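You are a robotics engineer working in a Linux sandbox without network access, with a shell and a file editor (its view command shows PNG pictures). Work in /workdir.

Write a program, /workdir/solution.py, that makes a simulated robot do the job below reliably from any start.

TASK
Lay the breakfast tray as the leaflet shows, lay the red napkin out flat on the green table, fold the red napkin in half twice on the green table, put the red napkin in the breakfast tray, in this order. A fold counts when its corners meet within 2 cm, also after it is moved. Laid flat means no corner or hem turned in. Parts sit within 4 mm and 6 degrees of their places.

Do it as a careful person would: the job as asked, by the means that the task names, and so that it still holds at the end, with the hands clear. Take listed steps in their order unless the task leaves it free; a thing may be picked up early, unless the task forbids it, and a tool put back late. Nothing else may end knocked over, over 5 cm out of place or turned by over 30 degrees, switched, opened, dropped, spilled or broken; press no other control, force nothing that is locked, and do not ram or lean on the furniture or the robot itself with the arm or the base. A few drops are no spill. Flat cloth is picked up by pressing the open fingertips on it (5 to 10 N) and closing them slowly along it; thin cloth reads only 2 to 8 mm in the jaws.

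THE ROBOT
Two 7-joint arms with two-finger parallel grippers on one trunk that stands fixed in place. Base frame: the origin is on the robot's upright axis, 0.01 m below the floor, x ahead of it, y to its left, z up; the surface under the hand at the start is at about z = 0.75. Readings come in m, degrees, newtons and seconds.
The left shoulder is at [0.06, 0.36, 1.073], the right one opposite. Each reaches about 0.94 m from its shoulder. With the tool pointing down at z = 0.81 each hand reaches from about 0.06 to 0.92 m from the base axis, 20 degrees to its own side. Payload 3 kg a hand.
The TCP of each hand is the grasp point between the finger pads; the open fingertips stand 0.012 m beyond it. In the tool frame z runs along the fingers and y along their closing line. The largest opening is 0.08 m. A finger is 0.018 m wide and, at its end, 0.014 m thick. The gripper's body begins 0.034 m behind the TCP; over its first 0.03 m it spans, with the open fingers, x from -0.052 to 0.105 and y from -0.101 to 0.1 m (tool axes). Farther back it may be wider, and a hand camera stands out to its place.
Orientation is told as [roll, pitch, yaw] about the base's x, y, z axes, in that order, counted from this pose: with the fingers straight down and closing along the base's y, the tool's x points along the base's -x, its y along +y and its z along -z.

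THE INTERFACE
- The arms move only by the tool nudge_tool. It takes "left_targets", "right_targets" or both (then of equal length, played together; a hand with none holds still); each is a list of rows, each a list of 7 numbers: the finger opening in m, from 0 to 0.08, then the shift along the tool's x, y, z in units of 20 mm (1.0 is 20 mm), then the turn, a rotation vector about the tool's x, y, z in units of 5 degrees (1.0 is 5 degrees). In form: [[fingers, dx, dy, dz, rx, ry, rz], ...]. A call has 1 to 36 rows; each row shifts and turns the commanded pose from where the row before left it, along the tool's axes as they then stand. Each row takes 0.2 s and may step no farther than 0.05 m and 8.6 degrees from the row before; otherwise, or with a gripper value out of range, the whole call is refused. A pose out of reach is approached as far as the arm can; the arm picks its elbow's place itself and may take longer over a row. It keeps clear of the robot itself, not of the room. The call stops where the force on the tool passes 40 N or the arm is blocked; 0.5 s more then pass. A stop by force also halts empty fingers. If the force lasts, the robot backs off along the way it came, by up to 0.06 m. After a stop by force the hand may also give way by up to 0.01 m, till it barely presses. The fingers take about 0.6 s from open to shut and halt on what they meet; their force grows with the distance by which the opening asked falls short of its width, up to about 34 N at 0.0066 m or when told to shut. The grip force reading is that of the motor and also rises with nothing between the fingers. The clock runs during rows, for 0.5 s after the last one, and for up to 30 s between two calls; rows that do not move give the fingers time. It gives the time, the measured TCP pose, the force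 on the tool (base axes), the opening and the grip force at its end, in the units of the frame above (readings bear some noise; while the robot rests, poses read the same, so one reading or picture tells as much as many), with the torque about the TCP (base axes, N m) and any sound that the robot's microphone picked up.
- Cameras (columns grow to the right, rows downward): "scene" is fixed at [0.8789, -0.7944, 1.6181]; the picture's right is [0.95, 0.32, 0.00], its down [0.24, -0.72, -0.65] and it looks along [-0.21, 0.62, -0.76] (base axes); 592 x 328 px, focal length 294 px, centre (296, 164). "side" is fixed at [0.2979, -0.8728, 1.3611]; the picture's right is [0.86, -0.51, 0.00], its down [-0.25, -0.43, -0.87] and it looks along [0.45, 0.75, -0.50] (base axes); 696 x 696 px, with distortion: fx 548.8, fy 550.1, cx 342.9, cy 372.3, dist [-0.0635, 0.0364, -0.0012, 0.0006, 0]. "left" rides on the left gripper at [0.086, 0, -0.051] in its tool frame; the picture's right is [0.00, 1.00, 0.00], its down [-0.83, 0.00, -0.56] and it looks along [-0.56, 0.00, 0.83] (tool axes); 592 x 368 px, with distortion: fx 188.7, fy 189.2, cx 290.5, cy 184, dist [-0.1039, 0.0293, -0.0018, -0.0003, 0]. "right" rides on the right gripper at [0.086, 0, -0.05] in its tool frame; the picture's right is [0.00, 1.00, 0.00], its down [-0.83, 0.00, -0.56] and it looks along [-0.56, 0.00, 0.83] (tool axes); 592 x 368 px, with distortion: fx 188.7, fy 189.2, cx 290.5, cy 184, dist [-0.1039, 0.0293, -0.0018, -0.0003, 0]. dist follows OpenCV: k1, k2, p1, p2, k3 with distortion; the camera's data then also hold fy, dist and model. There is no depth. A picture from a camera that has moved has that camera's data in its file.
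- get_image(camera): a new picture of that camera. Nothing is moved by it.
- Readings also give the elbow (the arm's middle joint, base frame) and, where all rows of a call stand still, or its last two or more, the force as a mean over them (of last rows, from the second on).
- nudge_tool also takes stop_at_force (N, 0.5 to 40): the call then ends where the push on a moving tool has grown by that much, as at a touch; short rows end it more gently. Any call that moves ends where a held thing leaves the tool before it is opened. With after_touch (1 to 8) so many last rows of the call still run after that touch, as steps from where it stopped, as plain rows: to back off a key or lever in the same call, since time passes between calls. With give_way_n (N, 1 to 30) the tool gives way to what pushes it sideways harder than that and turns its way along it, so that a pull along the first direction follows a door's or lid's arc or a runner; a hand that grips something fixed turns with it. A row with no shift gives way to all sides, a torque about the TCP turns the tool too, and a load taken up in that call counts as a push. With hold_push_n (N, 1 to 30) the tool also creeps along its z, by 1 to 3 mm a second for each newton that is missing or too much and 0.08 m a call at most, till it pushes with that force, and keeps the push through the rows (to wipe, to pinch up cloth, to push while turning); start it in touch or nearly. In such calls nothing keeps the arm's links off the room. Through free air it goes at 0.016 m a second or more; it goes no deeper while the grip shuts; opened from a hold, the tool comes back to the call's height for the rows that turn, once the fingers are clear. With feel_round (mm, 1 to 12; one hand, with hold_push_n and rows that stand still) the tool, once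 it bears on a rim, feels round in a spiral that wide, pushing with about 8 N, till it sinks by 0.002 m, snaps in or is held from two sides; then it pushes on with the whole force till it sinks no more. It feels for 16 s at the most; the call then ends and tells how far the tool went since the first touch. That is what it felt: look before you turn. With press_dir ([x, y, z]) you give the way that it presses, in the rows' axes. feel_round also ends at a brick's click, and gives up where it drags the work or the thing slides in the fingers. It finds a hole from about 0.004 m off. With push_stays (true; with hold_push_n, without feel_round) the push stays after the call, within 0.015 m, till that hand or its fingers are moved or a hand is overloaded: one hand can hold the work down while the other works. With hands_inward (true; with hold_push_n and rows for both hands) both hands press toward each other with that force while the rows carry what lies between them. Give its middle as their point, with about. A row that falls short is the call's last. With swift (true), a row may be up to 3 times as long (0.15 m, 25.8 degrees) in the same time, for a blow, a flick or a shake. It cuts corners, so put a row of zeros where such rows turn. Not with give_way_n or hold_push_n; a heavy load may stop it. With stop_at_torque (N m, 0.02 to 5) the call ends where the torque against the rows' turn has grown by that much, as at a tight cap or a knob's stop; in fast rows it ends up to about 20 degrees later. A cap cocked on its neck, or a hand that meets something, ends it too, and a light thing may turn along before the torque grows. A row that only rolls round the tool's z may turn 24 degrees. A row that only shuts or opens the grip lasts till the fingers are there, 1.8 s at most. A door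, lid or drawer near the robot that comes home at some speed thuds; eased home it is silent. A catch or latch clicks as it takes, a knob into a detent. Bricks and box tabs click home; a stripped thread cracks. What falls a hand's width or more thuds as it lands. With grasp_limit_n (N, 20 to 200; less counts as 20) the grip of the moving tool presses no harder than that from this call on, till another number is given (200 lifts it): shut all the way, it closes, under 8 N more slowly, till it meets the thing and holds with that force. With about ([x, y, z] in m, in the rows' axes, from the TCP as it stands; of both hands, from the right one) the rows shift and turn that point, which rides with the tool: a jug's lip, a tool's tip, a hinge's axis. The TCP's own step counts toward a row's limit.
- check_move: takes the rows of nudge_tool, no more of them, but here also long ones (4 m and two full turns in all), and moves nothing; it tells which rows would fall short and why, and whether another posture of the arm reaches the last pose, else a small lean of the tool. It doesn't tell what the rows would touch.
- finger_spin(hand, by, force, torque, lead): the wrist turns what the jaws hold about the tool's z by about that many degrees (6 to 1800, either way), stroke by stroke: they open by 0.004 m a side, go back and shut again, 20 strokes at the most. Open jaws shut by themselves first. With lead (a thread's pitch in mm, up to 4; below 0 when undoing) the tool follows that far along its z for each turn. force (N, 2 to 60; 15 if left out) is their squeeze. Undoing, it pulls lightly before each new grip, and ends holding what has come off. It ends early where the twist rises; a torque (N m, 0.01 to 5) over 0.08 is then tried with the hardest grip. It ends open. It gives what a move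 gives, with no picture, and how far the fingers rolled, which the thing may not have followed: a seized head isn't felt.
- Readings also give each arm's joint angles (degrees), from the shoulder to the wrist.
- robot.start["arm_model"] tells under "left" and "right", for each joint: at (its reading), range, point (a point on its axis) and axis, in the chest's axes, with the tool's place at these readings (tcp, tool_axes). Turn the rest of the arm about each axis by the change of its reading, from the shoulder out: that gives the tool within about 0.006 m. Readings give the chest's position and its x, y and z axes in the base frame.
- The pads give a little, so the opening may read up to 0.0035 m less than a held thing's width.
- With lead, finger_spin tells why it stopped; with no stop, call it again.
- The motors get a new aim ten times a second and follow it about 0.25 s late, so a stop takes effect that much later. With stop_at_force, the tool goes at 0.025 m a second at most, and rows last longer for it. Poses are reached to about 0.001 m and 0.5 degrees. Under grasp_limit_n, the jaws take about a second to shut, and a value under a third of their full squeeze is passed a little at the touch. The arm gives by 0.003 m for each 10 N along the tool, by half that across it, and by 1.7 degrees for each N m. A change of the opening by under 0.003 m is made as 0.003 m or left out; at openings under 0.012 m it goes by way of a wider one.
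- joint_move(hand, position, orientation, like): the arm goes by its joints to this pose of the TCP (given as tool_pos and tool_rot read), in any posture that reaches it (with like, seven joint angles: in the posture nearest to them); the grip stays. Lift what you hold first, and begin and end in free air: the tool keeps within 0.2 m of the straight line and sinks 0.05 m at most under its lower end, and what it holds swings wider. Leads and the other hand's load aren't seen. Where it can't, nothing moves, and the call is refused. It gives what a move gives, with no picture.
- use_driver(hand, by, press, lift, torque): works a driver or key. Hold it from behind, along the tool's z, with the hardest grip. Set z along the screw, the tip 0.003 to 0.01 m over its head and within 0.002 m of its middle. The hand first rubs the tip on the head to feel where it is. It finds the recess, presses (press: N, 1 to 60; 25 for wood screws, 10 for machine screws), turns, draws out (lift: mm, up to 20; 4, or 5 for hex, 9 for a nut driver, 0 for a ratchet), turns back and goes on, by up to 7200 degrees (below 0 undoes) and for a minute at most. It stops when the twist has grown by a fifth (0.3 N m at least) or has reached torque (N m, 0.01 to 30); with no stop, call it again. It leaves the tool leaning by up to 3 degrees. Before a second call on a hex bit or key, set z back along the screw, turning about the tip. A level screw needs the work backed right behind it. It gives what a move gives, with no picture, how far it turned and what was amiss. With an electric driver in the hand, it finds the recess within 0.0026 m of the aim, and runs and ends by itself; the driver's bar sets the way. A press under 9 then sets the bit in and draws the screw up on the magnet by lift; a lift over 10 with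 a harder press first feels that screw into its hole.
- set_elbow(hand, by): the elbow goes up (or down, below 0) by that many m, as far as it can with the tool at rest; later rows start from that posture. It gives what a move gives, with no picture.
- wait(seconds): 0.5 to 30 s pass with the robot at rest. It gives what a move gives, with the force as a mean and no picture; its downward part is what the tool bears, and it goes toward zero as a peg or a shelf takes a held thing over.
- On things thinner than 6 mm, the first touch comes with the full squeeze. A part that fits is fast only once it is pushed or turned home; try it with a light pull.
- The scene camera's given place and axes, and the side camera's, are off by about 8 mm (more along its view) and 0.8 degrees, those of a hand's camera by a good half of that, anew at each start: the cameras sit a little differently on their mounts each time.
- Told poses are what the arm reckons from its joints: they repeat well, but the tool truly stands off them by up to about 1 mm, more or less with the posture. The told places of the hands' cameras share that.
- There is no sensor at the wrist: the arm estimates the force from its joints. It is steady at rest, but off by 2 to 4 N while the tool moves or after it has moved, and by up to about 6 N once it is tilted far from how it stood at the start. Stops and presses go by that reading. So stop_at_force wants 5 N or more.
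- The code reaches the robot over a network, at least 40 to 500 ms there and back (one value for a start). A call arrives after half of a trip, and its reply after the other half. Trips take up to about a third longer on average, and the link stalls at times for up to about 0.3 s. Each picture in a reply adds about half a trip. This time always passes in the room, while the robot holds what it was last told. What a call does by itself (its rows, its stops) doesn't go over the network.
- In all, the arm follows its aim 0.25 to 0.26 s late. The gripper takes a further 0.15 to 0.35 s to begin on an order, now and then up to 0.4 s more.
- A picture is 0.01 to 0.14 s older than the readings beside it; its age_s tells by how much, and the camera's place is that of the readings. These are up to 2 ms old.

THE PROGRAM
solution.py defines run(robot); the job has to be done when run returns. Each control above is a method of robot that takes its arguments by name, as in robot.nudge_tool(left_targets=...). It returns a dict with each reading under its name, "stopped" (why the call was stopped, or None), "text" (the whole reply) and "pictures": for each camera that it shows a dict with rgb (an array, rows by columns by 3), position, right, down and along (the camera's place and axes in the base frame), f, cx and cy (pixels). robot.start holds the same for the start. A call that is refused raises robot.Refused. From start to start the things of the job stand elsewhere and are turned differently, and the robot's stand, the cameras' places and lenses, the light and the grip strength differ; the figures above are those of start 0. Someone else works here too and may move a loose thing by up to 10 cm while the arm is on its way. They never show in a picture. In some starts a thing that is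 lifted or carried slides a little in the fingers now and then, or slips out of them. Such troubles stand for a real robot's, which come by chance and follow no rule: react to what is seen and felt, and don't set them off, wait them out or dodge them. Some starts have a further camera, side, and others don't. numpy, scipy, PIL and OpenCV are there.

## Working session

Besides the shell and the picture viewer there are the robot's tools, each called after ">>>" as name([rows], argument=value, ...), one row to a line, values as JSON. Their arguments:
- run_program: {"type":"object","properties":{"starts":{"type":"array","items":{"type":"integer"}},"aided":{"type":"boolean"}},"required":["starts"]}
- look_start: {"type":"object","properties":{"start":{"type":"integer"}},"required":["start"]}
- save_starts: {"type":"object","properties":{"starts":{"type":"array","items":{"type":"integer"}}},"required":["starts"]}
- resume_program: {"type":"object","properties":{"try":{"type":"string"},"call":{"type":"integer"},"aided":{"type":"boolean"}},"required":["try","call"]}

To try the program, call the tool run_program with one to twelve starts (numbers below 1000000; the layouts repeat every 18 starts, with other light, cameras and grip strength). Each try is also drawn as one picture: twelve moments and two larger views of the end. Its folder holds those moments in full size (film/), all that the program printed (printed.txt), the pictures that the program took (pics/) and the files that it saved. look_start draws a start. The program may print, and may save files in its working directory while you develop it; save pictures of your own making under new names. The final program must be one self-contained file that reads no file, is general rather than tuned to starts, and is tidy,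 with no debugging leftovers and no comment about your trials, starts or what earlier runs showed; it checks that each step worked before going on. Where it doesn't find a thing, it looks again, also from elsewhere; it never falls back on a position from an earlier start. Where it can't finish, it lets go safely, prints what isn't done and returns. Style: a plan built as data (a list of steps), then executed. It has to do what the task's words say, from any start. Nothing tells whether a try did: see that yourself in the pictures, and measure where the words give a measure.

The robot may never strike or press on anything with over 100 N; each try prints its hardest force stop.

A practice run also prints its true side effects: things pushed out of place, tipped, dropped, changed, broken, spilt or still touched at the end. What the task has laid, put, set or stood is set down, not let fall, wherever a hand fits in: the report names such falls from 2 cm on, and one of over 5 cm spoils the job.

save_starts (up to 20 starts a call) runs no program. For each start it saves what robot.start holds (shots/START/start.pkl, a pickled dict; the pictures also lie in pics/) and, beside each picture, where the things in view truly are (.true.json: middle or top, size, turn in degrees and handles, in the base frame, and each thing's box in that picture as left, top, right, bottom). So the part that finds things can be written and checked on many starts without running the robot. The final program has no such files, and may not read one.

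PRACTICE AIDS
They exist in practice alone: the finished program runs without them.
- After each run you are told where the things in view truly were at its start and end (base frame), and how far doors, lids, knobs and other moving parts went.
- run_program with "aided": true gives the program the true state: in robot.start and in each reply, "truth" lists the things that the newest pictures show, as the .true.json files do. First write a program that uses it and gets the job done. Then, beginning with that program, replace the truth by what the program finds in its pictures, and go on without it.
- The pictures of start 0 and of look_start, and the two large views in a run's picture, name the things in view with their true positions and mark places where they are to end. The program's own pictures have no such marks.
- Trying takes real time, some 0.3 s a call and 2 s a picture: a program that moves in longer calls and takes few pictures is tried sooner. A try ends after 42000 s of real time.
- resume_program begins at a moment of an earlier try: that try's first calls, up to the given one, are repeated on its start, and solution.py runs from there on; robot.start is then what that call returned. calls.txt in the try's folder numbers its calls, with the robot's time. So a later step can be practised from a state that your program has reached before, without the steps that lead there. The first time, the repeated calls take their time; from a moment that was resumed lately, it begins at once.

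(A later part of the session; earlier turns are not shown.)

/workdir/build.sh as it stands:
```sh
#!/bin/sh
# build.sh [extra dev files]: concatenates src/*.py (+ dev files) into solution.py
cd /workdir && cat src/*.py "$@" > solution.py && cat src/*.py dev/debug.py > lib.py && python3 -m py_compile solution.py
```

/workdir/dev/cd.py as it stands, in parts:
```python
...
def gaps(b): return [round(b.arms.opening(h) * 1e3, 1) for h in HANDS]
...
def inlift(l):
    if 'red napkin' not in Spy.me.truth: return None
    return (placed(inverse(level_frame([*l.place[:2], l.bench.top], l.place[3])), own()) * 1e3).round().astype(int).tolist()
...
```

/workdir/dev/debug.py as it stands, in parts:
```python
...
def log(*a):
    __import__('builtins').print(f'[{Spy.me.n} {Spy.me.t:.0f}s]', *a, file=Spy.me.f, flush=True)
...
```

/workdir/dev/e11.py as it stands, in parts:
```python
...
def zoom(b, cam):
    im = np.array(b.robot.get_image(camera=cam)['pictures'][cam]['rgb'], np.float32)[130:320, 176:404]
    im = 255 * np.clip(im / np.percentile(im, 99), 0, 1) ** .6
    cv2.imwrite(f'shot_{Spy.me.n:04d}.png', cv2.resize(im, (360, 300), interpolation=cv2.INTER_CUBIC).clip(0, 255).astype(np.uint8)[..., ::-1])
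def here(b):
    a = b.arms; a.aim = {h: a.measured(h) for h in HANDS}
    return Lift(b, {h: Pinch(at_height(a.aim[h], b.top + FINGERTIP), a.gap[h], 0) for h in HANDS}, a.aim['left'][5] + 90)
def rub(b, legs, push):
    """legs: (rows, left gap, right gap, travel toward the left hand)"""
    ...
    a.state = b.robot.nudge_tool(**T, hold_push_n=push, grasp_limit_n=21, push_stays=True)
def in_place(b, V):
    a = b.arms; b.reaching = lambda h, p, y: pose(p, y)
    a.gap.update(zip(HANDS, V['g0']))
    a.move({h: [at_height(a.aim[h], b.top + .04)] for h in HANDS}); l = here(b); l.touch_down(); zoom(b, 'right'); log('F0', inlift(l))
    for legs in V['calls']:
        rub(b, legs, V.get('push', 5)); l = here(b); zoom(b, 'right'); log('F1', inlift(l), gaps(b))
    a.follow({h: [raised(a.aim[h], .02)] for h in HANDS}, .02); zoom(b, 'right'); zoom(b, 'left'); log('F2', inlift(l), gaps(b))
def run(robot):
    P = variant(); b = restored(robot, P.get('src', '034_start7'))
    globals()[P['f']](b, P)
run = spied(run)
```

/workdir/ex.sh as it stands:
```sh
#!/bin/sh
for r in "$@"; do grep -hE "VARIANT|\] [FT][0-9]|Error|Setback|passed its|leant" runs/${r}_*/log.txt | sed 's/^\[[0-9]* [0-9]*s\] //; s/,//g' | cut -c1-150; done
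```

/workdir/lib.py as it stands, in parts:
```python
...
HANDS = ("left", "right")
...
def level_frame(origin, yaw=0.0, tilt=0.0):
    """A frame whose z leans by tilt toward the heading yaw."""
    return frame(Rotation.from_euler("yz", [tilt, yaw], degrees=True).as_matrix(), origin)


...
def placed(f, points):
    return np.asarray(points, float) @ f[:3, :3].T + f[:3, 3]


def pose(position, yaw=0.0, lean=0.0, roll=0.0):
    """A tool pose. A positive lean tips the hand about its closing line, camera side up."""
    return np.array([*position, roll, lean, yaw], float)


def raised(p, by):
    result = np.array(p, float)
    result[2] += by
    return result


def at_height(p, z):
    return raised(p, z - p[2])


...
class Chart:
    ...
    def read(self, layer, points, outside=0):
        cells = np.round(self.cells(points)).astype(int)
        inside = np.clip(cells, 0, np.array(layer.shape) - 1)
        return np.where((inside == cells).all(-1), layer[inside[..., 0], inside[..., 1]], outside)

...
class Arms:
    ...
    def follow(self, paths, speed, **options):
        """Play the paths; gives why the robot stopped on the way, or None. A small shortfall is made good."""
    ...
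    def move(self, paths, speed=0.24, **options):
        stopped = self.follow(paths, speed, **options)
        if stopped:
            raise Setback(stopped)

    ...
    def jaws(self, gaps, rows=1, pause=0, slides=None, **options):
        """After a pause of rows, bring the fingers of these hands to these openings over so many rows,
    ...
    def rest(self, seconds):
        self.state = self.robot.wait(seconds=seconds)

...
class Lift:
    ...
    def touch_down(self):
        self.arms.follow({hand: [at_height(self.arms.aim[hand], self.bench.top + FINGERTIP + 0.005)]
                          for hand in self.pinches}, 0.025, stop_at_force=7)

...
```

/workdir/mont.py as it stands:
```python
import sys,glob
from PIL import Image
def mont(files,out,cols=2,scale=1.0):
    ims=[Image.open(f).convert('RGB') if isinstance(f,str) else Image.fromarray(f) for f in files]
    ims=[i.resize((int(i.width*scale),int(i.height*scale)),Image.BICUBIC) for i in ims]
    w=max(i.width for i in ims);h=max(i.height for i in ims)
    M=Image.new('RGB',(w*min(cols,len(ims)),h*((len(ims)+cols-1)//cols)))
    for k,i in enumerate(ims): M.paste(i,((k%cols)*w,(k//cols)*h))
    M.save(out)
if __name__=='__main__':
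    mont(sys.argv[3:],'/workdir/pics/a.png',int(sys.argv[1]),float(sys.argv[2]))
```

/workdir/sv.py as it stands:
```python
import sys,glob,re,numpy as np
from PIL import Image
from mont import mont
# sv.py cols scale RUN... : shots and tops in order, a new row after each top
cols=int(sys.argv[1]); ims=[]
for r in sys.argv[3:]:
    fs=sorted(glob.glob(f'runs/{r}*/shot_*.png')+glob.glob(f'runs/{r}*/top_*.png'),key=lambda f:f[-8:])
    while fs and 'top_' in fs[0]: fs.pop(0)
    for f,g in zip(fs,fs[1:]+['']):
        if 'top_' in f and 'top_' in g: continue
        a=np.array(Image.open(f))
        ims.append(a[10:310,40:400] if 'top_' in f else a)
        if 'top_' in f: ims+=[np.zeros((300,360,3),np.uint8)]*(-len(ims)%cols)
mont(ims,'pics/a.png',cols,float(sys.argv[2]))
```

```bash
cd /workdir && ./ex.sh 075 && python3 sv.py 4 1 075
```

```text
VARIANT {'f': 'in_place' 'src': '074_start43' 'g0': [0.05 0.05] 'calls': [[[7 None None 0] [12 0 0 0]]]}
F0 [[190 -91 0] [185 -90 2] [-186 -96 2] [-186 -96 1]]
F1 [[180 -85 0] [165 -89 1] [-163 -98 1] [-178 -91 3]] [9.1 2.2]
F2 [[179 -81 0] [165 -84 1] [-165 -92 1] [-177 -84 3]] [1.9 2.2]
```

View /workdir/pics/a.png

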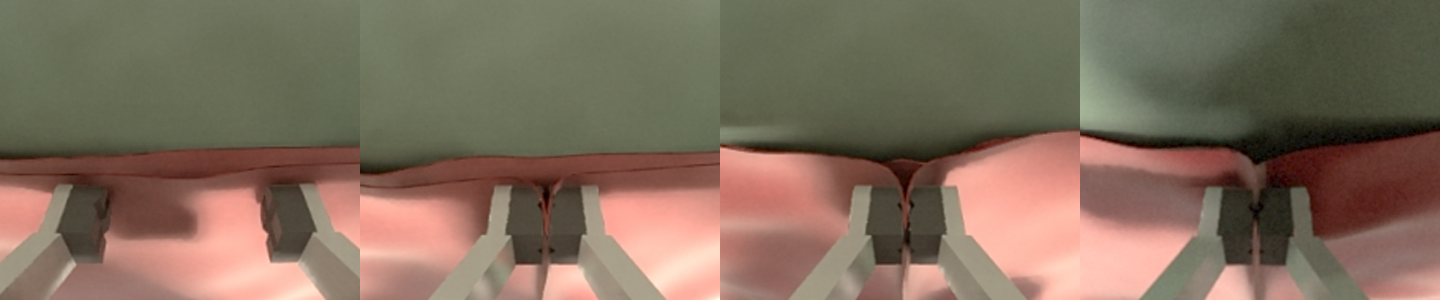

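```bash
cd /workdir && cat > dev/queue.json <<'E'
[{"f":"in_place","src":"074_start43","g0":[0.05,0.05],"calls":[[[7,null,null,0],[2,null,null,0.012],[12,0,0,0.072]]]},
{"f":"in_place","src":"074_start43","g0":[0.05,0.05],"calls":[[[7,null,null,0],[2,null,null,-0.012],[12,0,0,-0.072]]]},
{"f":"in_place","src":"074_start43","g0":[0.08,0.08],"calls":[[[7,null,null,0],[6,0.05,0.05,0]],[[4,0.03,0.03,0]],[[6,0,0,0]]]}]
E
```

```text
(no output)
```

>>> resume_program(try="074_start43", call=382, aided=true)

```text
start 43: the program ran to its end; ended at 699 s after 11 calls; force stops 0; side effects: red napkin is still touched; picture: runs/076_start43/film.png
truly, at the start (base frame, m): blue juice glass middle [0.682, 0.247, 0.772], turned -34.0 degrees; white egg cup middle [0.599, 0.129, 0.757], turned 44.0 degrees; small honey jar middle [0.743, 0.006, 0.754], turned -94.0 degrees; salt shaker middle [0.455, 0.145, 0.763], turned -88.0 degrees; white egg middle [0.517, 0.248, 0.751], turned 46.0 degrees; red napkin middle [0.606, -0.141, 0.751], its own corners [[0.62, -0.041, 0.738], [0.515, -0.115, 0.736], [0.532, -0.257, 0.731], [0.705, -0.144, 0.731]], 31% lying open; green table top [0.658, -0.129, 0.731], turned -88.0 degrees; breakfast tray top [0.488, -0.461, 0.737], turned -88.0 degrees; breakfast tray middle [0.522, -0.46, 0.74], turned -88.0 degrees; egg rest middle [0.391, 0.27, 0.738], turned -88.0 degrees; breakfast tray leaflet middle [0.874, -0.341, 0.864], turned -84.0 degrees
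truly, at the end (base frame, m): blue juice glass middle [0.639, -0.376, 0.778], turned -39.0 degrees; white egg cup middle [0.643, -0.435, 0.763], turned -61.0 degrees; small honey jar middle [0.644, -0.492, 0.76], turned -49.0 degrees; salt shaker middle [0.645, -0.544, 0.769], turned -42.0 degrees; white egg middle [0.643, -0.435, 0.801], turned 152.0 degrees; red napkin middle [0.497, 0.155, 0.736], its own corners [[0.679, 0.229, 0.731], [0.671, 0.216, 0.733], [0.449, -0.029, 0.733], [0.447, -0.032, 0.732]], 47% lying open; green table top [0.658, -0.129, 0.731], turned -88.0 degrees; breakfast tray top [0.488, -0.462, 0.737], turned -88.0 degrees; egg rest middle [0.391, 0.27, 0.738], turned -88.0 degrees
```

>>> resume_program(try="074_start43", call=382, aided=true)

```text
start 43: the program ran to its end; ended at 698 s after 11 calls; force stops 0; side effects: red napkin is still touched; picture: runs/077_start43/film.png
truly, at the start (base frame, m): blue juice glass middle [0.682, 0.247, 0.772], turned -34.0 degrees; white egg cup middle [0.599, 0.129, 0.757], turned 44.0 degrees; small honey jar middle [0.743, 0.006, 0.754], turned -94.0 degrees; salt shaker middle [0.455, 0.145, 0.763], turned -88.0 degrees; white egg middle [0.517, 0.248, 0.751], turned 46.0 degrees; red napkin middle [0.606, -0.141, 0.751], its own corners [[0.62, -0.041, 0.738], [0.515, -0.115, 0.736], [0.532, -0.257, 0.731], [0.705, -0.144, 0.731]], 31% lying open; green table top [0.658, -0.129, 0.731], turned -88.0 degrees; breakfast tray top [0.488, -0.461, 0.737], turned -88.0 degrees; breakfast tray middle [0.522, -0.46, 0.74], turned -88.0 degrees; egg rest middle [0.391, 0.27, 0.738], turned -88.0 degrees; breakfast tray leaflet middle [0.874, -0.341, 0.864],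 turned -84.0 degrees
truly, at the end (base frame, m): blue juice glass middle [0.639, -0.376, 0.778], turned -39.0 degrees; white egg cup middle [0.643, -0.435, 0.763], turned -61.0 degrees; small honey jar middle [0.644, -0.492, 0.76], turned -49.0 degrees; salt shaker middle [0.645, -0.544, 0.769], turned -42.0 degrees; white egg middle [0.643, -0.435, 0.801], turned 152.0 degrees; red napkin middle [0.61, 0.044, 0.736], its own corners [[0.786, 0.13, 0.731], [0.784, 0.109, 0.731], [0.563, -0.141, 0.732], [0.56, -0.141, 0.732]], 46% lying open; green table top [0.658, -0.129, 0.731], turned -88.0 degrees; breakfast tray top [0.488, -0.462, 0.737], turned -88.0 degrees; egg rest middle [0.391, 0.27, 0.738], turned -88.0 degrees; breakfast tray leaflet middle [0.884, -0.344, 0.864], turned -86.0 degrees
```

>>> resume_program(try="074_start43", call=382, aided=true)

```text
start 43: the program ran to its end; ended at 712 s after 15 calls; force stops 0; side effects: red napkin is still touched; picture: runs/078_start43/film.png
truly, at the start (base frame, m): blue juice glass middle [0.682, 0.247, 0.772], turned -34.0 degrees; white egg cup middle [0.599, 0.129, 0.757], turned 44.0 degrees; small honey jar middle [0.743, 0.006, 0.754], turned -94.0 degrees; salt shaker middle [0.455, 0.145, 0.763], turned -88.0 degrees; white egg middle [0.517, 0.248, 0.751], turned 46.0 degrees; red napkin middle [0.606, -0.141, 0.751], its own corners [[0.62, -0.041, 0.738], [0.515, -0.115, 0.736], [0.532, -0.257, 0.731], [0.705, -0.144, 0.731]], 31% lying open; green table top [0.658, -0.129, 0.731], turned -88.0 degrees; breakfast tray top [0.488, -0.461, 0.737], turned -88.0 degrees; breakfast tray middle [0.522, -0.46, 0.74], turned -88.0 degrees; egg rest middle [0.391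, 0.27, 0.738], turned -88.0 degrees; breakfast tray leaflet middle [0.874, -0.341, 0.864], turned -84.0 degrees
truly, at the end (base frame, m): blue juice glass middle [0.639, -0.376, 0.778], turned -39.0 degrees; white egg cup middle [0.643, -0.435, 0.763], turned -61.0 degrees; small honey jar middle [0.644, -0.492, 0.76], turned -49.0 degrees; salt shaker middle [0.645, -0.544, 0.769], turned -42.0 degrees; white egg middle [0.643, -0.435, 0.801], turned 152.0 degrees; red napkin middle [0.557, 0.091, 0.74], its own corners [[0.721, 0.122, 0.731], [0.713, 0.114, 0.732], [0.521, -0.073, 0.733], [0.52, -0.074, 0.732]], 40% lying open; green table top [0.658, -0.129, 0.731], turned -88.0 degrees; breakfast tray top [0.488, -0.462, 0.737], turned -88.0 degrees; egg rest middle [0.391, 0.27, 0.738], turned -88.0 degrees
```

```bash
cd /workdir && ./ex.sh 076 077 078 && cat sv.py && python3 mont.py 4 1 runs/07[678]_*/shot_*.png
```

```text
VARIANT {'f': 'in_place' 'src': '074_start43' 'g0': [0.05 0.05] 'calls': [[[7 None None 0] [2 None None 0.012] [12 0 0 0.072]]]}
F0 [[190 -91 0] [185 -90 2] [-186 -96 2] [-186 -96 1]]
F1 [[183 -83 0] [167 -86 1] [-162 -99 2] [-166 -99 1]] [1.9 2.2]
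F2 [[182 -82 0] [167 -86 2] [-163 -98 2] [-167 -99 1]] [1.9 2.2]
VARIANT {'f': 'in_place' 'src': '074_start43' 'g0': [0.05 0.05] 'calls': [[[7 None None 0] [2 None None -0.012] [12 0 0 -0.072]]]}
F0 [[190 -91 0] [185 -90 2] [-186 -96 2] [-186 -96 1]]
F1 [[185 -62 0] [168 -75 1] [-163 -95 1] [-166 -92 1]] [2.2 2.2]
F2 [[185 -62 0] [168 -75 0] [-165 -90 1] [-167 -88 1]] [2.2 2.2]
VARIANT {'f': 'in_place' 'src': '074_start43' 'g0': [0.08 0.08] 'calls': [[[7 None None 0] [6 0.05 0.05 0]] [[4 0.03 0.03 0]] [[6 0 0 0]]]}
F0 [[190 -91 0] [186 -89 2] [-186 -96 2] [-186 -96 1]]
F1 [[174 -91 0] [170 -90 2] [-170 -96 2] [-171 -96 1]] [47.9 48.1]
F1 [[164 -92 0] [160 -91 2] [-159 -97 2] [-161 -97 1]] [28.9 29.8]
F1 [[136 -101 0] [125 -103 1] [-147 -96 2] [-148 -96 1]] [2.9 3.4]
F2 [[134 -105 0] [123 -104 1] [-145 -96 2] [-147 -96 1]] [2.9 3.4]
import sys,glob,re,numpy as np
from PIL import Image
from mont import mont
# sv.py cols scale RUN... : shots and tops in order, a new row after each top
cols=int(sys.argv[1]); ims=[]
for r in sys.argv[3:]:
    fs=sorted(glob.glob(f'runs/{r}*/shot_*.png')+glob.glob(f'runs/{r}*/top_*.png'),key=lambda f:f[-8:])
    while fs and 'top_' in fs[0]: fs.pop(0)
    for f,g in zip(fs,fs[1:]+['']):
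        if 'top_' in f and 'top_' in g: continue
        a=np.array(Image.open(f))
        ims.append(a[10:310,40:400] if 'top_' in f else a)
        if 'top_' in f: ims+=[np.zeros((300,360,3),np.uint8)]*(-len(ims)%cols)
mont(ims,'pics/a.png',cols,float(sys.argv[2]))
```

View /workdir/pics/a.png

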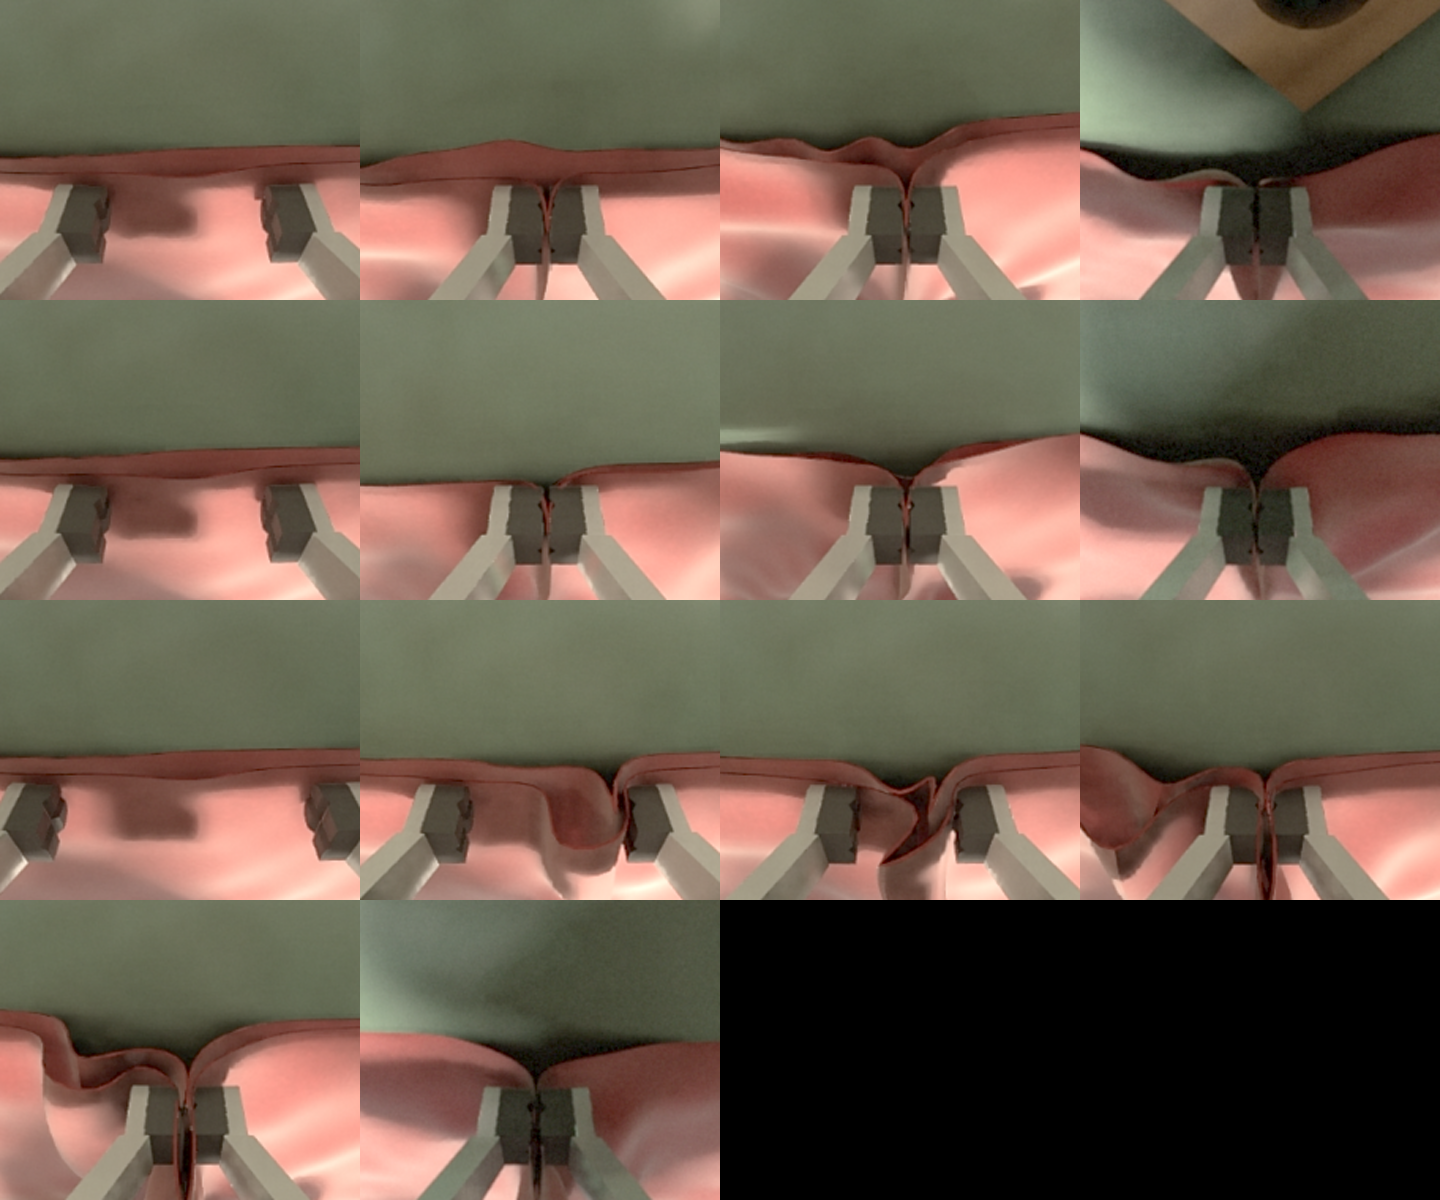

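```bash
cd /workdir && ./ex.sh 066 067 070 071 | cut -c1-210 && ls runs/06[67]_*/shot* runs/07[01]_*/shot* | wc -l && python3 mont.py 6 0.7 runs/06[67]_*/shot_*.png runs/07[01]_*/shot_*.png
```

```text
VARIANT {'f': 'in_place'}
F0 [[182 92 0] [-183 94 0] [-185 97 1] [186 92 0]] [0.0 -0.07]
F1 0 [[141 95 0] [-155 88 0] [-148 96 0] [145 94 0]] [2.8 3.2] [-0.02 -0.12]
F2 0.04 [[135 97 0] [-150 86 0] [-144 92 0] [138 96 1]] [2.8 3.2]
F2 0.08 [[118 94 0] [-125 85 0] [-121 93 0] [121 92 1]] [2.8 3.2]
F2 0.14 [[56 95 0] [-52 87 0] [-50 96 0] [60 92 1]] [2.8 3.2]
F2 0.21 [[10 96 53] [-14 69 30] [-14 92 46] [14 88 50]] [2.8 3.2]
VARIANT {'f': 'in_place' 'steps': [0.08 0.07 0.055 0.04 0.025 0.012 0]}
F0 [[182 92 0] [-183 94 0] [-185 97 1] [186 92 0]] [0.0 -0.07]
F1 0.08 [[182 92 0] [-183 94 0] [-185 97 1] [185 93 0]] [80.0 80.0] [0.03 -0.05]
F1 0.07 [[176 92 0] [-179 93 0] [-180 98 1] [179 93 0]] [68.3 68.6] [-0.08 -0.04]
F1 0.055 [[167 93 0] [-171 94 0] [-172 98 1] [172 93 0]] [55.3 52.8] [-0.21 -0.1]
F1 0.04 [[160 93 0] [-164 93 0] [-164 98 1] [163 93 0]] [39.5 37.8] [-0.13 -0.02]
F1 0.025 [[153 94 0] [-158 92 0] [-157 98 0] [157 93 0]] [23.4 23.1] [-0.17 -0.11]
F1 0.012 [[147 93 0] [-153 91 0] [-151 97 0] [150 92 0]] [10.9 10.1] [-0.12 -0.04]
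F1 0 [[143 94 0] [-153 89 0] [-148 97 0] [148 92 0]] [3.2 3.2] [-0.15 -0.04]
F2 0.04 [[137 95 0] [-149 86 0] [-144 94 0] [140 93 0]] [3.2 3.2]
F2 0.08 [[114 95 0] [-124 87 0] [-122 94 0] [118 92 0]] [3.2 3.2]
F2 0.14 [[54 95 0] [-48 89 0] [-47 98 0] [59 92 1]] [3.2 3.2]
F2 0.21 [[12 98 55] [-10 72 32] [-14 95 49] [15 91 52]] [3.2 3.2]
VARIANT {'f': 'in_place' 'g0': [0.08 0.08] 'seq': [[0.05 0.08 5] [0.01 0.04 5] [0 0 5]]}
F1 [[180 81 0] [-183 83 0] [-185 87 1] [183 80 0]] [47.9 80.0]
F1 [[161 82 0] [-164 80 0] [-164 85 0] [165 80 0]] [10.5 40.3]
F1 [[137 101 0] [-148 92 0] [-147 96 0] [141 98 1]] [2.8 3.5]
F2 [[13 114 56] [-10 87 48] [-13 90 48] [15 108 55]] [36 36 6 4 33 33]
VARIANT {'f': 'in_place' 'g0': [0.05 0.05] 'seq': [[0.03 0.03 5] [0 0 5]]}
F1 [[172 93 0] [-174 95 0] [-175 100 1] [175 92 0]] [29.0 29.0] [1.9 2.7]
F1 [[160 92 0] [-166 90 0] [-166 94 1] [164 91 0]] [2.1 4.6] [2.0 2.5]
F2 [[-1 87 28] [-6 83 25] [-8 88 26] [3 84 28]]
F4 [[-160 89 1] [-166 86 1] [-164 91 1] [-157 90 0]] [7 4 3 5 10 7]
32
```

View /workdir/pics/a.png

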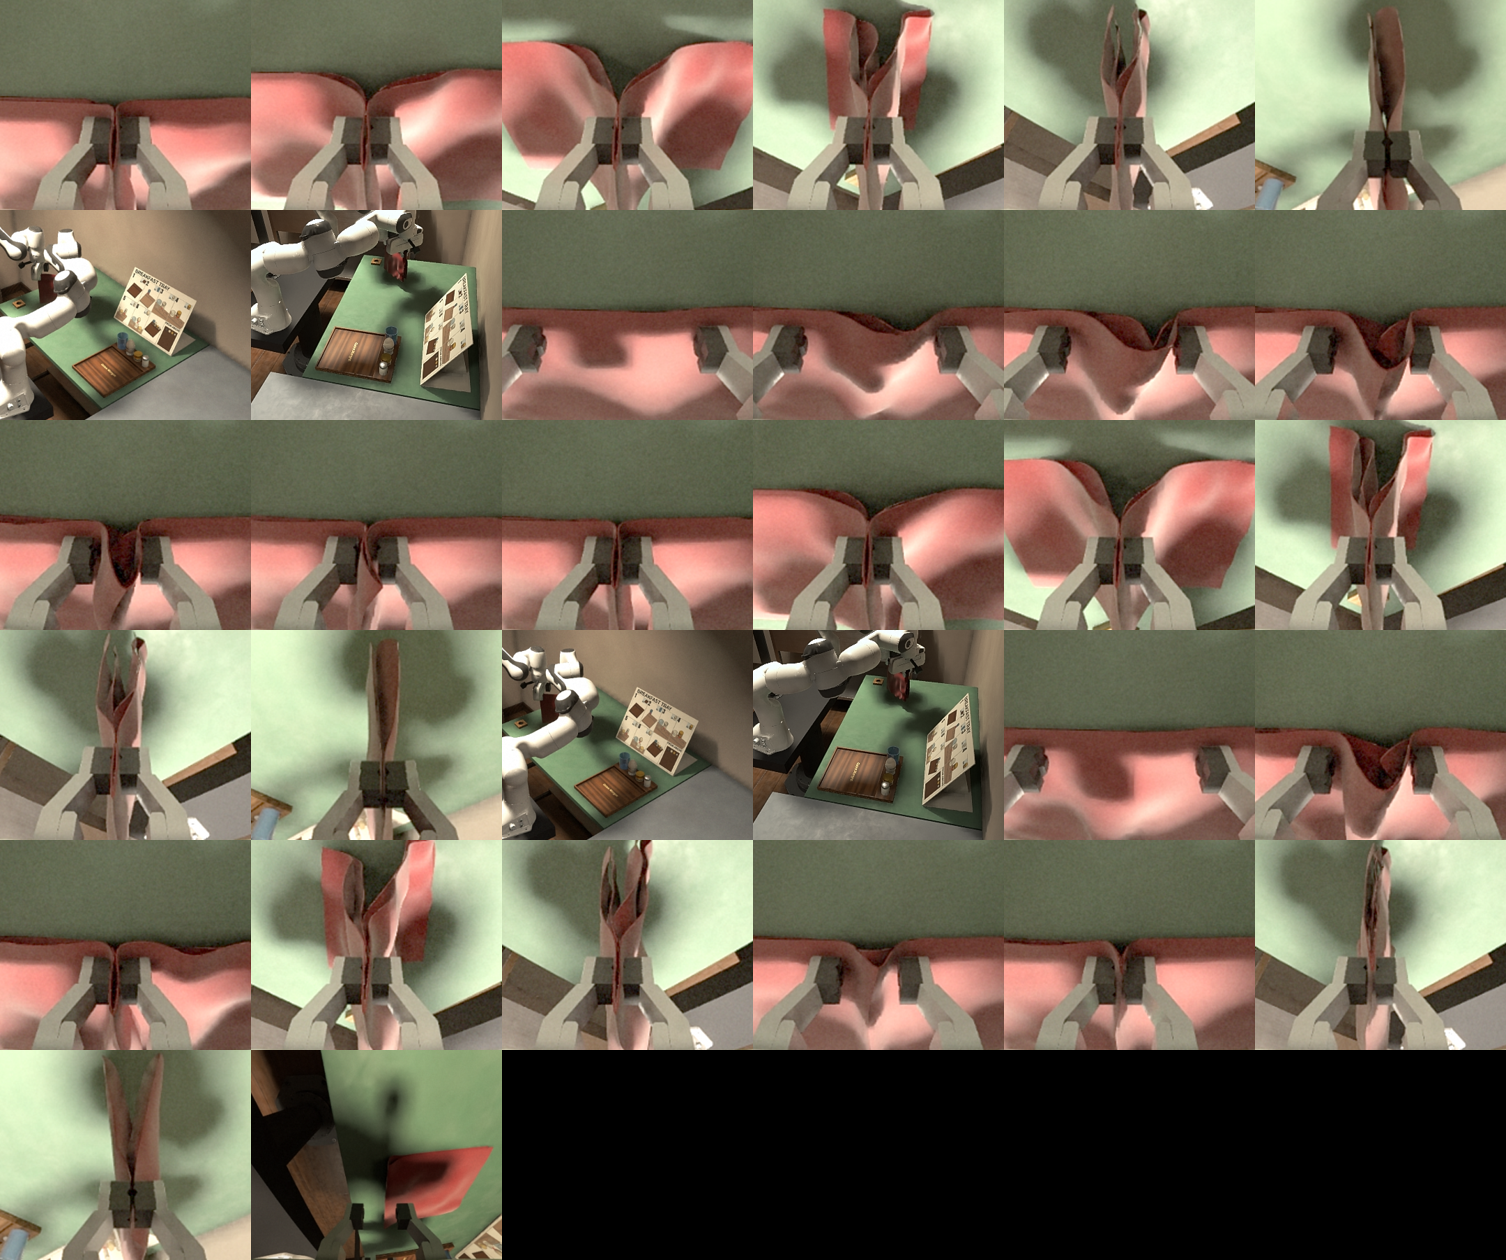

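```bash
cd /workdir && python3 - <<'E'
import re
s=open('dev/e11.py').read()
s=s[:s.index('def in_place')]+'''def in_place(b, V):
    a = b.arms; b.reaching = lambda h, p, y: pose(p, y)
    a.gap.update(zip(HANDS, V['g0']))
    a.move({h: [at_height(a.aim[h], b.top + .03) + np.r_[placed(level_frame([0, 0, 0], a.aim[h][5]), [*d, 0]), 0, 0, 0]] for h, d in zip(HANDS, V.get('d', [[0, 0]] * 2))})
    l = here(b); l.touch_down()
    for legs in V['calls']:
        if legs[0] == 'up':
            a.follow({h: [a.aim[h] + np.r_[placed(level_frame([0, 0, 0], a.aim[h][5]), d), 0, 0, 0]] for h, d in zip(HANDS, legs[1:]) if d}, .04); continue
        if legs[0] in HANDS:
            h = legs[0]; a.jaws({h: legs[1]}, legs[2], 7, {h: 0}, hold_push_n=V.get('push', 5), grasp_limit_n=21, push_stays=True)
        else: rub(b, legs, V.get('push', 5))
        l = here(b); zoom(b, 'right'); log('F1', [c[:2] for c in inlift(l)], gaps(b))
    a.follow({h: [raised(a.aim[h], .01)] for h in HANDS}, .02)
    a.follow({h: [at_height(a.aim[h], b.top + .21)] for h in HANDS}, .1); a.rest(1.0); zoom(b, 'right')
    c = np.array(inlift(l)); log('F2', c[:, 1], c[:, 2], 'spread', round(cdist(c[:, 1:], c[:, 1:]).max()), gaps(b))
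'''+s[s.index('def run'):]
s=s.replace("globals()[P['f']]","globals()[P.get('f', 'in_place')]").replace("'034_start7'","'074_start43'")
open('dev/e11.py','w').write(s)
E
./build.sh dev/debug.py dev/cd.py dev/e11.py
cat > dev/queue.json <<'E'
[{"g0":[0.05,0.05],"push":12,"calls":[[[7,null,null,0],[4,0.03,0.03,0]],[[6,0,0,0]]]},
{"g0":[0.062,0.062],"calls":[[[7,null,null,0],[6,0.035,0.035,0]],[[7,0,0,0]]]},
{"g0":[0.08,0.08],"push":12,"calls":[[[7,null,null,0],[8,0.04,0.04,0]],[[8,0,0,0]]]},
{"g0":[0.08,0.08],"push":2,"calls":[[[9,null,null,0],[8,0.04,0.04,0]],[[8,0,0,0]]]}]
E
```

```text
(no output)
```

>>> resume_program(try="074_start43", call=382, aided=true)

```text
start 43: the program ran to its end; ended at 703 s after 13 calls; force stops 0; side effects: red napkin is still touched; picture: runs/079_start43/film.png
truly, at the start (base frame, m): blue juice glass middle [0.682, 0.247, 0.772], turned -34.0 degrees; white egg cup middle [0.599, 0.129, 0.757], turned 44.0 degrees; small honey jar middle [0.743, 0.006, 0.754], turned -94.0 degrees; salt shaker middle [0.455, 0.145, 0.763], turned -88.0 degrees; white egg middle [0.517, 0.248, 0.751], turned 46.0 degrees; red napkin middle [0.606, -0.141, 0.751], its own corners [[0.62, -0.041, 0.738], [0.515, -0.115, 0.736], [0.532, -0.257, 0.731], [0.705, -0.144, 0.731]], 31% lying open; green table top [0.658, -0.129, 0.731], turned -88.0 degrees; breakfast tray top [0.488, -0.461, 0.737], turned -88.0 degrees; breakfast tray middle [0.522, -0.46, 0.74], turned -88.0 degrees; egg rest middle [0.391, 0.27, 0.738], turned -88.0 degrees; breakfast tray leaflet middle [0.874, -0.341, 0.864], turned -84.0 degrees
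truly, at the end (base frame, m): blue juice glass middle [0.639, -0.376, 0.778], turned -39.0 degrees; white egg cup middle [0.643, -0.435, 0.763], turned -61.0 degrees; small honey jar middle [0.644, -0.492, 0.76], turned -49.0 degrees; salt shaker middle [0.645, -0.544, 0.769], turned -42.0 degrees; white egg middle [0.643, -0.435, 0.801], turned 152.0 degrees; red napkin middle [0.525, 0.122, 0.828], its own corners [[0.592, 0.087, 0.731], [0.605, 0.043, 0.759], [0.613, 0.034, 0.76], [0.422, 0.154, 0.734]], 12% lying open; green table top [0.658, -0.129, 0.731], turned -88.0 degrees; breakfast tray top [0.488, -0.462, 0.737], turned -88.0 degrees; egg rest middle [0.391, 0.27, 0.738], turned -88.0 degrees
```

>>> resume_program(try="074_start43", call=382, aided=true)

```text
start 43: the program ran to its end; ended at 704 s after 13 calls; force stops 0; side effects: red napkin is still touched; picture: runs/080_start43/film.png
truly, at the start (base frame, m): blue juice glass middle [0.682, 0.247, 0.772], turned -34.0 degrees; white egg cup middle [0.599, 0.129, 0.757], turned 44.0 degrees; small honey jar middle [0.743, 0.006, 0.754], turned -94.0 degrees; salt shaker middle [0.455, 0.145, 0.763], turned -88.0 degrees; white egg middle [0.517, 0.248, 0.751], turned 46.0 degrees; red napkin middle [0.606, -0.141, 0.751], its own corners [[0.62, -0.041, 0.738], [0.515, -0.115, 0.736], [0.532, -0.257, 0.731], [0.705, -0.144, 0.731]], 31% lying open; green table top [0.658, -0.129, 0.731], turned -88.0 degrees; breakfast tray top [0.488, -0.461, 0.737], turned -88.0 degrees; breakfast tray middle [0.522, -0.46, 0.74], turned -88.0 degrees; egg rest middle [0.391, 0.27, 0.738], turned -88.0 degrees; breakfast tray leaflet middle [0.874, -0.341, 0.864], turned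 -84.0 degrees
truly, at the end (base frame, m): blue juice glass middle [0.639, -0.376, 0.778], turned -39.0 degrees; white egg cup middle [0.643, -0.435, 0.763], turned -61.0 degrees; small honey jar middle [0.644, -0.492, 0.76], turned -49.0 degrees; salt shaker middle [0.645, -0.544, 0.769], turned -42.0 degrees; white egg middle [0.643, -0.435, 0.801], turned 152.0 degrees; red napkin middle [0.528, 0.123, 0.823], its own corners [[0.587, 0.146, 0.731], [0.606, 0.047, 0.759], [0.616, 0.03, 0.76], [0.424, 0.102, 0.734]], 13% lying open; green table top [0.658, -0.129, 0.731], turned -88.0 degrees; breakfast tray top [0.488, -0.462, 0.737], turned -88.0 degrees; egg rest middle [0.391, 0.27, 0.738], turned -88.0 degrees
```

>>> resume_program(try="074_start43", call=382, aided=true)

```text
start 43: the program ran to its end; ended at 707 s after 13 calls; force stops 0; side effects: red napkin is still touched; picture: runs/081_start43/film.png
truly, at the start (base frame, m): blue juice glass middle [0.682, 0.247, 0.772], turned -34.0 degrees; white egg cup middle [0.599, 0.129, 0.757], turned 44.0 degrees; small honey jar middle [0.743, 0.006, 0.754], turned -94.0 degrees; salt shaker middle [0.455, 0.145, 0.763], turned -88.0 degrees; white egg middle [0.517, 0.248, 0.751], turned 46.0 degrees; red napkin middle [0.606, -0.141, 0.751], its own corners [[0.62, -0.041, 0.738], [0.515, -0.115, 0.736], [0.532, -0.257, 0.731], [0.705, -0.144, 0.731]], 31% lying open; green table top [0.658, -0.129, 0.731], turned -88.0 degrees; breakfast tray top [0.488, -0.461, 0.737], turned -88.0 degrees; breakfast tray middle [0.522, -0.46, 0.74], turned -88.0 degrees; egg rest middle [0.391, 0.27, 0.738], turned -88.0 degrees; breakfast tray leaflet middle [0.874, -0.341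, 0.864], turned -84.0 degrees
truly, at the end (base frame, m): blue juice glass middle [0.639, -0.376, 0.778], turned -39.0 degrees; white egg cup middle [0.643, -0.435, 0.763], turned -61.0 degrees; small honey jar middle [0.644, -0.492, 0.76], turned -49.0 degrees; salt shaker middle [0.645, -0.544, 0.769], turned -42.0 degrees; white egg middle [0.643, -0.435, 0.801], turned 152.0 degrees; red napkin middle [0.558, 0.094, 0.867], its own corners [[0.631, 0.036, 0.785], [0.628, 0.05, 0.789], [0.609, 0.016, 0.785], [0.615, 0.028, 0.782]], 8% lying open; green table top [0.658, -0.129, 0.731], turned -88.0 degrees; breakfast tray top [0.488, -0.462, 0.737], turned -88.0 degrees; egg rest middle [0.391, 0.27, 0.738], turned -88.0 degrees
```

>>> resume_program(try="074_start43", call=382, aided=true)

```text
start 43: the program ran to its end; ended at 708 s after 13 calls; force stops 0; side effects: red napkin is still touched; picture: runs/082_start43/film.png
truly, at the start (base frame, m): blue juice glass middle [0.682, 0.247, 0.772], turned -34.0 degrees; white egg cup middle [0.599, 0.129, 0.757], turned 44.0 degrees; small honey jar middle [0.743, 0.006, 0.754], turned -94.0 degrees; salt shaker middle [0.455, 0.145, 0.763], turned -88.0 degrees; white egg middle [0.517, 0.248, 0.751], turned 46.0 degrees; red napkin middle [0.606, -0.141, 0.751], its own corners [[0.62, -0.041, 0.738], [0.515, -0.115, 0.736], [0.532, -0.257, 0.731], [0.705, -0.144, 0.731]], 31% lying open; green table top [0.658, -0.129, 0.731], turned -88.0 degrees; breakfast tray top [0.488, -0.461, 0.737], turned -88.0 degrees; breakfast tray middle [0.522, -0.46, 0.74], turned -88.0 degrees; egg rest middle [0.391, 0.27, 0.738], turned -88.0 degrees; breakfast tray leaflet middle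 [0.874, -0.341, 0.864], turned -84.0 degrees
truly, at the end (base frame, m): blue juice glass middle [0.639, -0.376, 0.778], turned -39.0 degrees; white egg cup middle [0.643, -0.435, 0.763], turned -61.0 degrees; small honey jar middle [0.644, -0.492, 0.76], turned -49.0 degrees; salt shaker middle [0.645, -0.544, 0.769], turned -42.0 degrees; white egg middle [0.643, -0.435, 0.801], turned 152.0 degrees; red napkin middle [0.558, 0.093, 0.865], its own corners [[0.632, 0.037, 0.778], [0.624, 0.045, 0.78], [0.608, 0.015, 0.782], [0.614, 0.027, 0.778]], 6% lying open; green table top [0.658, -0.129, 0.731], turned -88.0 degrees; breakfast tray top [0.488, -0.462, 0.737], turned -88.0 degrees; egg rest middle [0.391, 0.27, 0.738], turned -88.0 degrees
```

```bash
cd /workdir && ./ex.sh 079 080 081 082 && python3 mont.py 6 0.7 runs/079_*/shot_*.png runs/08[012]_*/shot_*.png
```

```text
VARIANT {'g0': [0.05 0.05] 'push': 12 'calls': [[[7 None None 0] [4 0.03 0.03 0]] [[6 0 0 0]]]}
F1 [[179 -91] [175 -89] [-175 -97] [-176 -97]] [28.3 28.1]
F1 [[176 -82] [166 -85] [-163 -98] [-166 -98]] [2.2 2.2]
F2 [-36 -75 -88 133] [ 0 28 29  3] spread 223 [2.2 2.2]
VARIANT {'g0': [0.062 0.062] 'calls': [[[7 None None 0] [6 0.035 0.035 0]] [[7 0 0 0]]]}
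F1 [[181 -87] [173 -89] [-171 -97] [-174 -96]] [35.4 35.2]
F1 [[183 -81] [165 -87] [-162 -94] [-175 -88]] [1.9 2.2]
F2 [  9 -74 -93  95] [ 0 28 29  3] spread 190 [1.9 2.2]
VARIANT {'g0': [0.08 0.08] 'push': 12 'calls': [[[7 None None 0] [8 0.04 0.04 0]] [[8 0 0 0]]]}
F1 [[170 -90] [165 -89] [-163 -98] [-164 -98]] [38.8 38.0]
F1 [[138 -102] [129 -101] [-146 -96] [-148 -96]] [3.0 3.5]
F2 [-100  -87  -97  -93] [54 58 54 51] spread 14 [2.9 3.4]
VARIANT {'g0': [0.08 0.08] 'push': 2 'calls': [[[9 None None 0] [8 0.04 0.04 0]] [[8 0 0 0]]]}
F1 [[170 -91] [165 -90] [-165 -97] [-166 -97]] [39.8 37.8]
F1 [[122 -109] [114 -108] [-148 -96] [-149 -96]] [2.9 3.4]
F2 [-99 -88 -98 -94] [47 49 51 47] spread 11 [2.8 3.4]
```

View /workdir/pics/a.png

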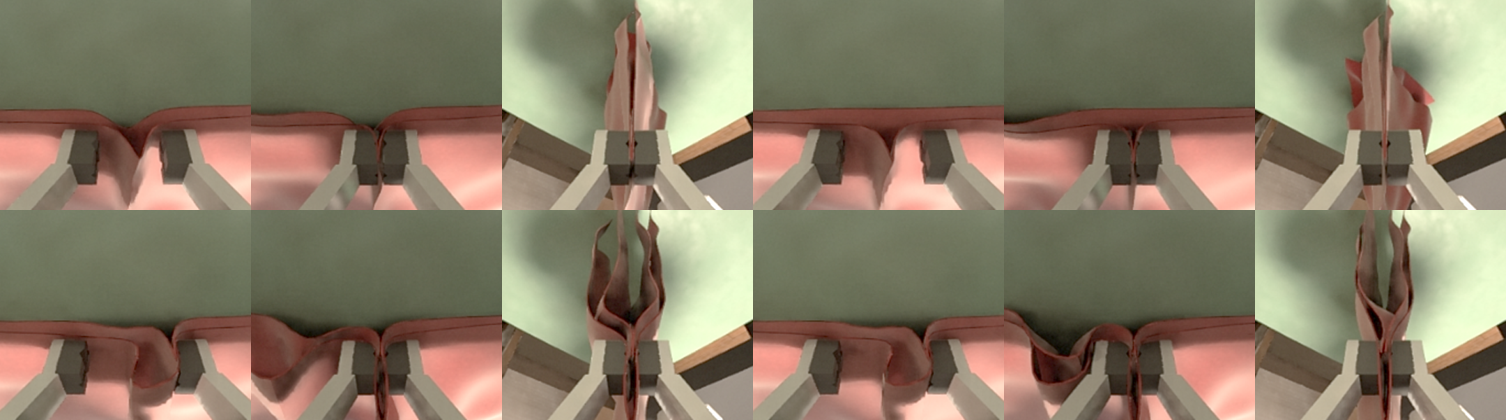

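```bash
cd /workdir && sed -i "s/l = here(b); zoom(b, 'right'); log('F1', \[c/l = here(b); zoom(b, 'right'); V.get('both') and zoom(b, 'left'); log('F1', [c/" dev/e11.py && ./build.sh dev/debug.py dev/cd.py dev/e11.py
cat > dev/queue.json <<'E'
[{"g0":[0.05,0.05],"push":12,"both":1,"calls":[[[7,null,null,0],[5,0.025,0.025,0]],[[2,0.017,0.017,0]],[[2,0.01,0.01,0]],[[1,0.006,0.006,0]],["up",[0,0,0.004],[0,0,0.004]],[[1,0,0,0]]]},
{"g0":[0.08,0.08],"push":2,"both":1,"calls":[[[9,null,null,0],[11,0.025,0.025,0]],[[2,0.017,0.017,0]],[[2,0.01,0.01,0]],[[1,0.006,0.006,0]],[[1,0,0,0]]]}]
E
```

```text
(no output)
```

>>> resume_program(try="074_start43", call=382, aided=true)

```text
start 43: the program ran to its end; ended at 711 s after 25 calls; force stops 0; side effects: red napkin is still touched; picture: runs/083_start43/film.png
truly, at the start (base frame, m): blue juice glass middle [0.682, 0.247, 0.772], turned -34.0 degrees; white egg cup middle [0.599, 0.129, 0.757], turned 44.0 degrees; small honey jar middle [0.743, 0.006, 0.754], turned -94.0 degrees; salt shaker middle [0.455, 0.145, 0.763], turned -88.0 degrees; white egg middle [0.517, 0.248, 0.751], turned 46.0 degrees; red napkin middle [0.606, -0.141, 0.751], its own corners [[0.62, -0.041, 0.738], [0.515, -0.115, 0.736], [0.532, -0.257, 0.731], [0.705, -0.144, 0.731]], 31% lying open; green table top [0.658, -0.129, 0.731], turned -88.0 degrees; breakfast tray top [0.488, -0.461, 0.737], turned -88.0 degrees; breakfast tray middle [0.522, -0.46, 0.74], turned -88.0 degrees; egg rest middle [0.391, 0.27, 0.738], turned -88.0 degrees; breakfast tray leaflet middle [0.874, -0.341, 0.864], turned -84.0 degrees
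truly, at the end (base frame, m): blue juice glass middle [0.639, -0.376, 0.778], turned -39.0 degrees; white egg cup middle [0.643, -0.435, 0.763], turned -61.0 degrees; small honey jar middle [0.644, -0.492, 0.76], turned -49.0 degrees; salt shaker middle [0.645, -0.544, 0.769], turned -42.0 degrees; white egg middle [0.643, -0.435, 0.801], turned 152.0 degrees; red napkin middle [0.529, 0.116, 0.827], its own corners [[0.617, 0.08, 0.731], [0.609, 0.047, 0.758], [0.611, 0.034, 0.759], [0.508, 0.097, 0.734]], 11% lying open; green table top [0.658, -0.129, 0.731], turned -88.0 degrees; breakfast tray top [0.488, -0.462, 0.737], turned -88.0 degrees; egg rest middle [0.391, 0.27, 0.738], turned -88.0 degrees
```

>>> resume_program(try="074_start43", call=382, aided=true)

```text
start 43: the program ran to its end; ended at 712 s after 24 calls; force stops 0; side effects: red napkin is still touched; picture: runs/084_start43/film.png
truly, at the start (base frame, m): blue juice glass middle [0.682, 0.247, 0.772], turned -34.0 degrees; white egg cup middle [0.599, 0.129, 0.757], turned 44.0 degrees; small honey jar middle [0.743, 0.006, 0.754], turned -94.0 degrees; salt shaker middle [0.455, 0.145, 0.763], turned -88.0 degrees; white egg middle [0.517, 0.248, 0.751], turned 46.0 degrees; red napkin middle [0.606, -0.141, 0.751], its own corners [[0.62, -0.041, 0.738], [0.515, -0.115, 0.736], [0.532, -0.257, 0.731], [0.705, -0.144, 0.731]], 31% lying open; green table top [0.658, -0.129, 0.731], turned -88.0 degrees; breakfast tray top [0.488, -0.461, 0.737], turned -88.0 degrees; breakfast tray middle [0.522, -0.46, 0.74], turned -88.0 degrees; egg rest middle [0.391, 0.27, 0.738], turned -88.0 degrees; breakfast tray leaflet middle [0.874, -0.341, 0.864], turned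 -84.0 degrees
truly, at the end (base frame, m): blue juice glass middle [0.639, -0.376, 0.778], turned -39.0 degrees; white egg cup middle [0.643, -0.435, 0.763], turned -61.0 degrees; small honey jar middle [0.644, -0.492, 0.76], turned -49.0 degrees; salt shaker middle [0.645, -0.544, 0.769], turned -42.0 degrees; white egg middle [0.643, -0.435, 0.801], turned 152.0 degrees; red napkin middle [0.554, 0.097, 0.858], its own corners [[0.6, 0.069, 0.735], [0.61, 0.049, 0.773], [0.618, 0.023, 0.783], [0.618, 0.037, 0.77]], 6% lying open; green table top [0.658, -0.129, 0.731], turned -88.0 degrees; breakfast tray top [0.488, -0.462, 0.737], turned -88.0 degrees; egg rest middle [0.391, 0.27, 0.738], turned -88.0 degrees
```

```bash
cd /workdir && ./ex.sh 083 084 && python3 mont.py 6 0.7 runs/083_*/shot_*.png $(ls runs/083_*/shot_*.png | tail -1) runs/084_*/shot_*.png
```

```text
VARIANT {'g0': [0.05 0.05] 'push': 12 'both': 1 'calls': [[[7 None None 0] [5 0.025 0.025 0]] [[2 0.017 0.017 0]] [[2 0.01 0.01 0]] [[1 0.006 0.006 0]
F1 [[180 -89] [173 -89] [-173 -96] [-173 -97]] [22.6 22.6]
F1 [[181 -83] [170 -87] [-168 -97] [-169 -97]] [15.4 15.4]
F1 [[181 -81] [167 -87] [-165 -99] [-166 -99]] [9.4 9.2]
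F1 [[180 -80] [166 -86] [-163 -98] [-166 -97]] [6.2 5.9]
F1 [[180 -79] [167 -84] [-162 -98] [-166 -96]] [2.2 2.2]
F2 [-59 -76 -87  32] [ 0 27 28  3] spread 122 [2.2 2.2]
VARIANT {'g0': [0.08 0.08] 'push': 2 'both': 1 'calls': [[[9 None None 0] [11 0.025 0.025 0]] [[2 0.017 0.017 0]] [[2 0.01 0.01 0]] [[1 0.006 0.006 0]
F1 [[165 -90] [160 -90] [-157 -98] [-158 -98]] [23.2 23.2]
F1 [[162 -90] [157 -90] [-153 -99] [-154 -99]] [15.8 16.1]
F1 [[162 -88] [156 -87] [-154 -96] [-154 -96]] [7.8 14.5]
F1 [[162 -86] [156 -85] [-153 -95] [-154 -95]] [5.2 14.4]
F1 [[161 -86] [155 -85] [-153 -94] [-154 -95]] [2.9 14.4]
F2 [-54 -76 -99 -90] [ 4 42 52 39] spread 66 [2.9 3.5]
```

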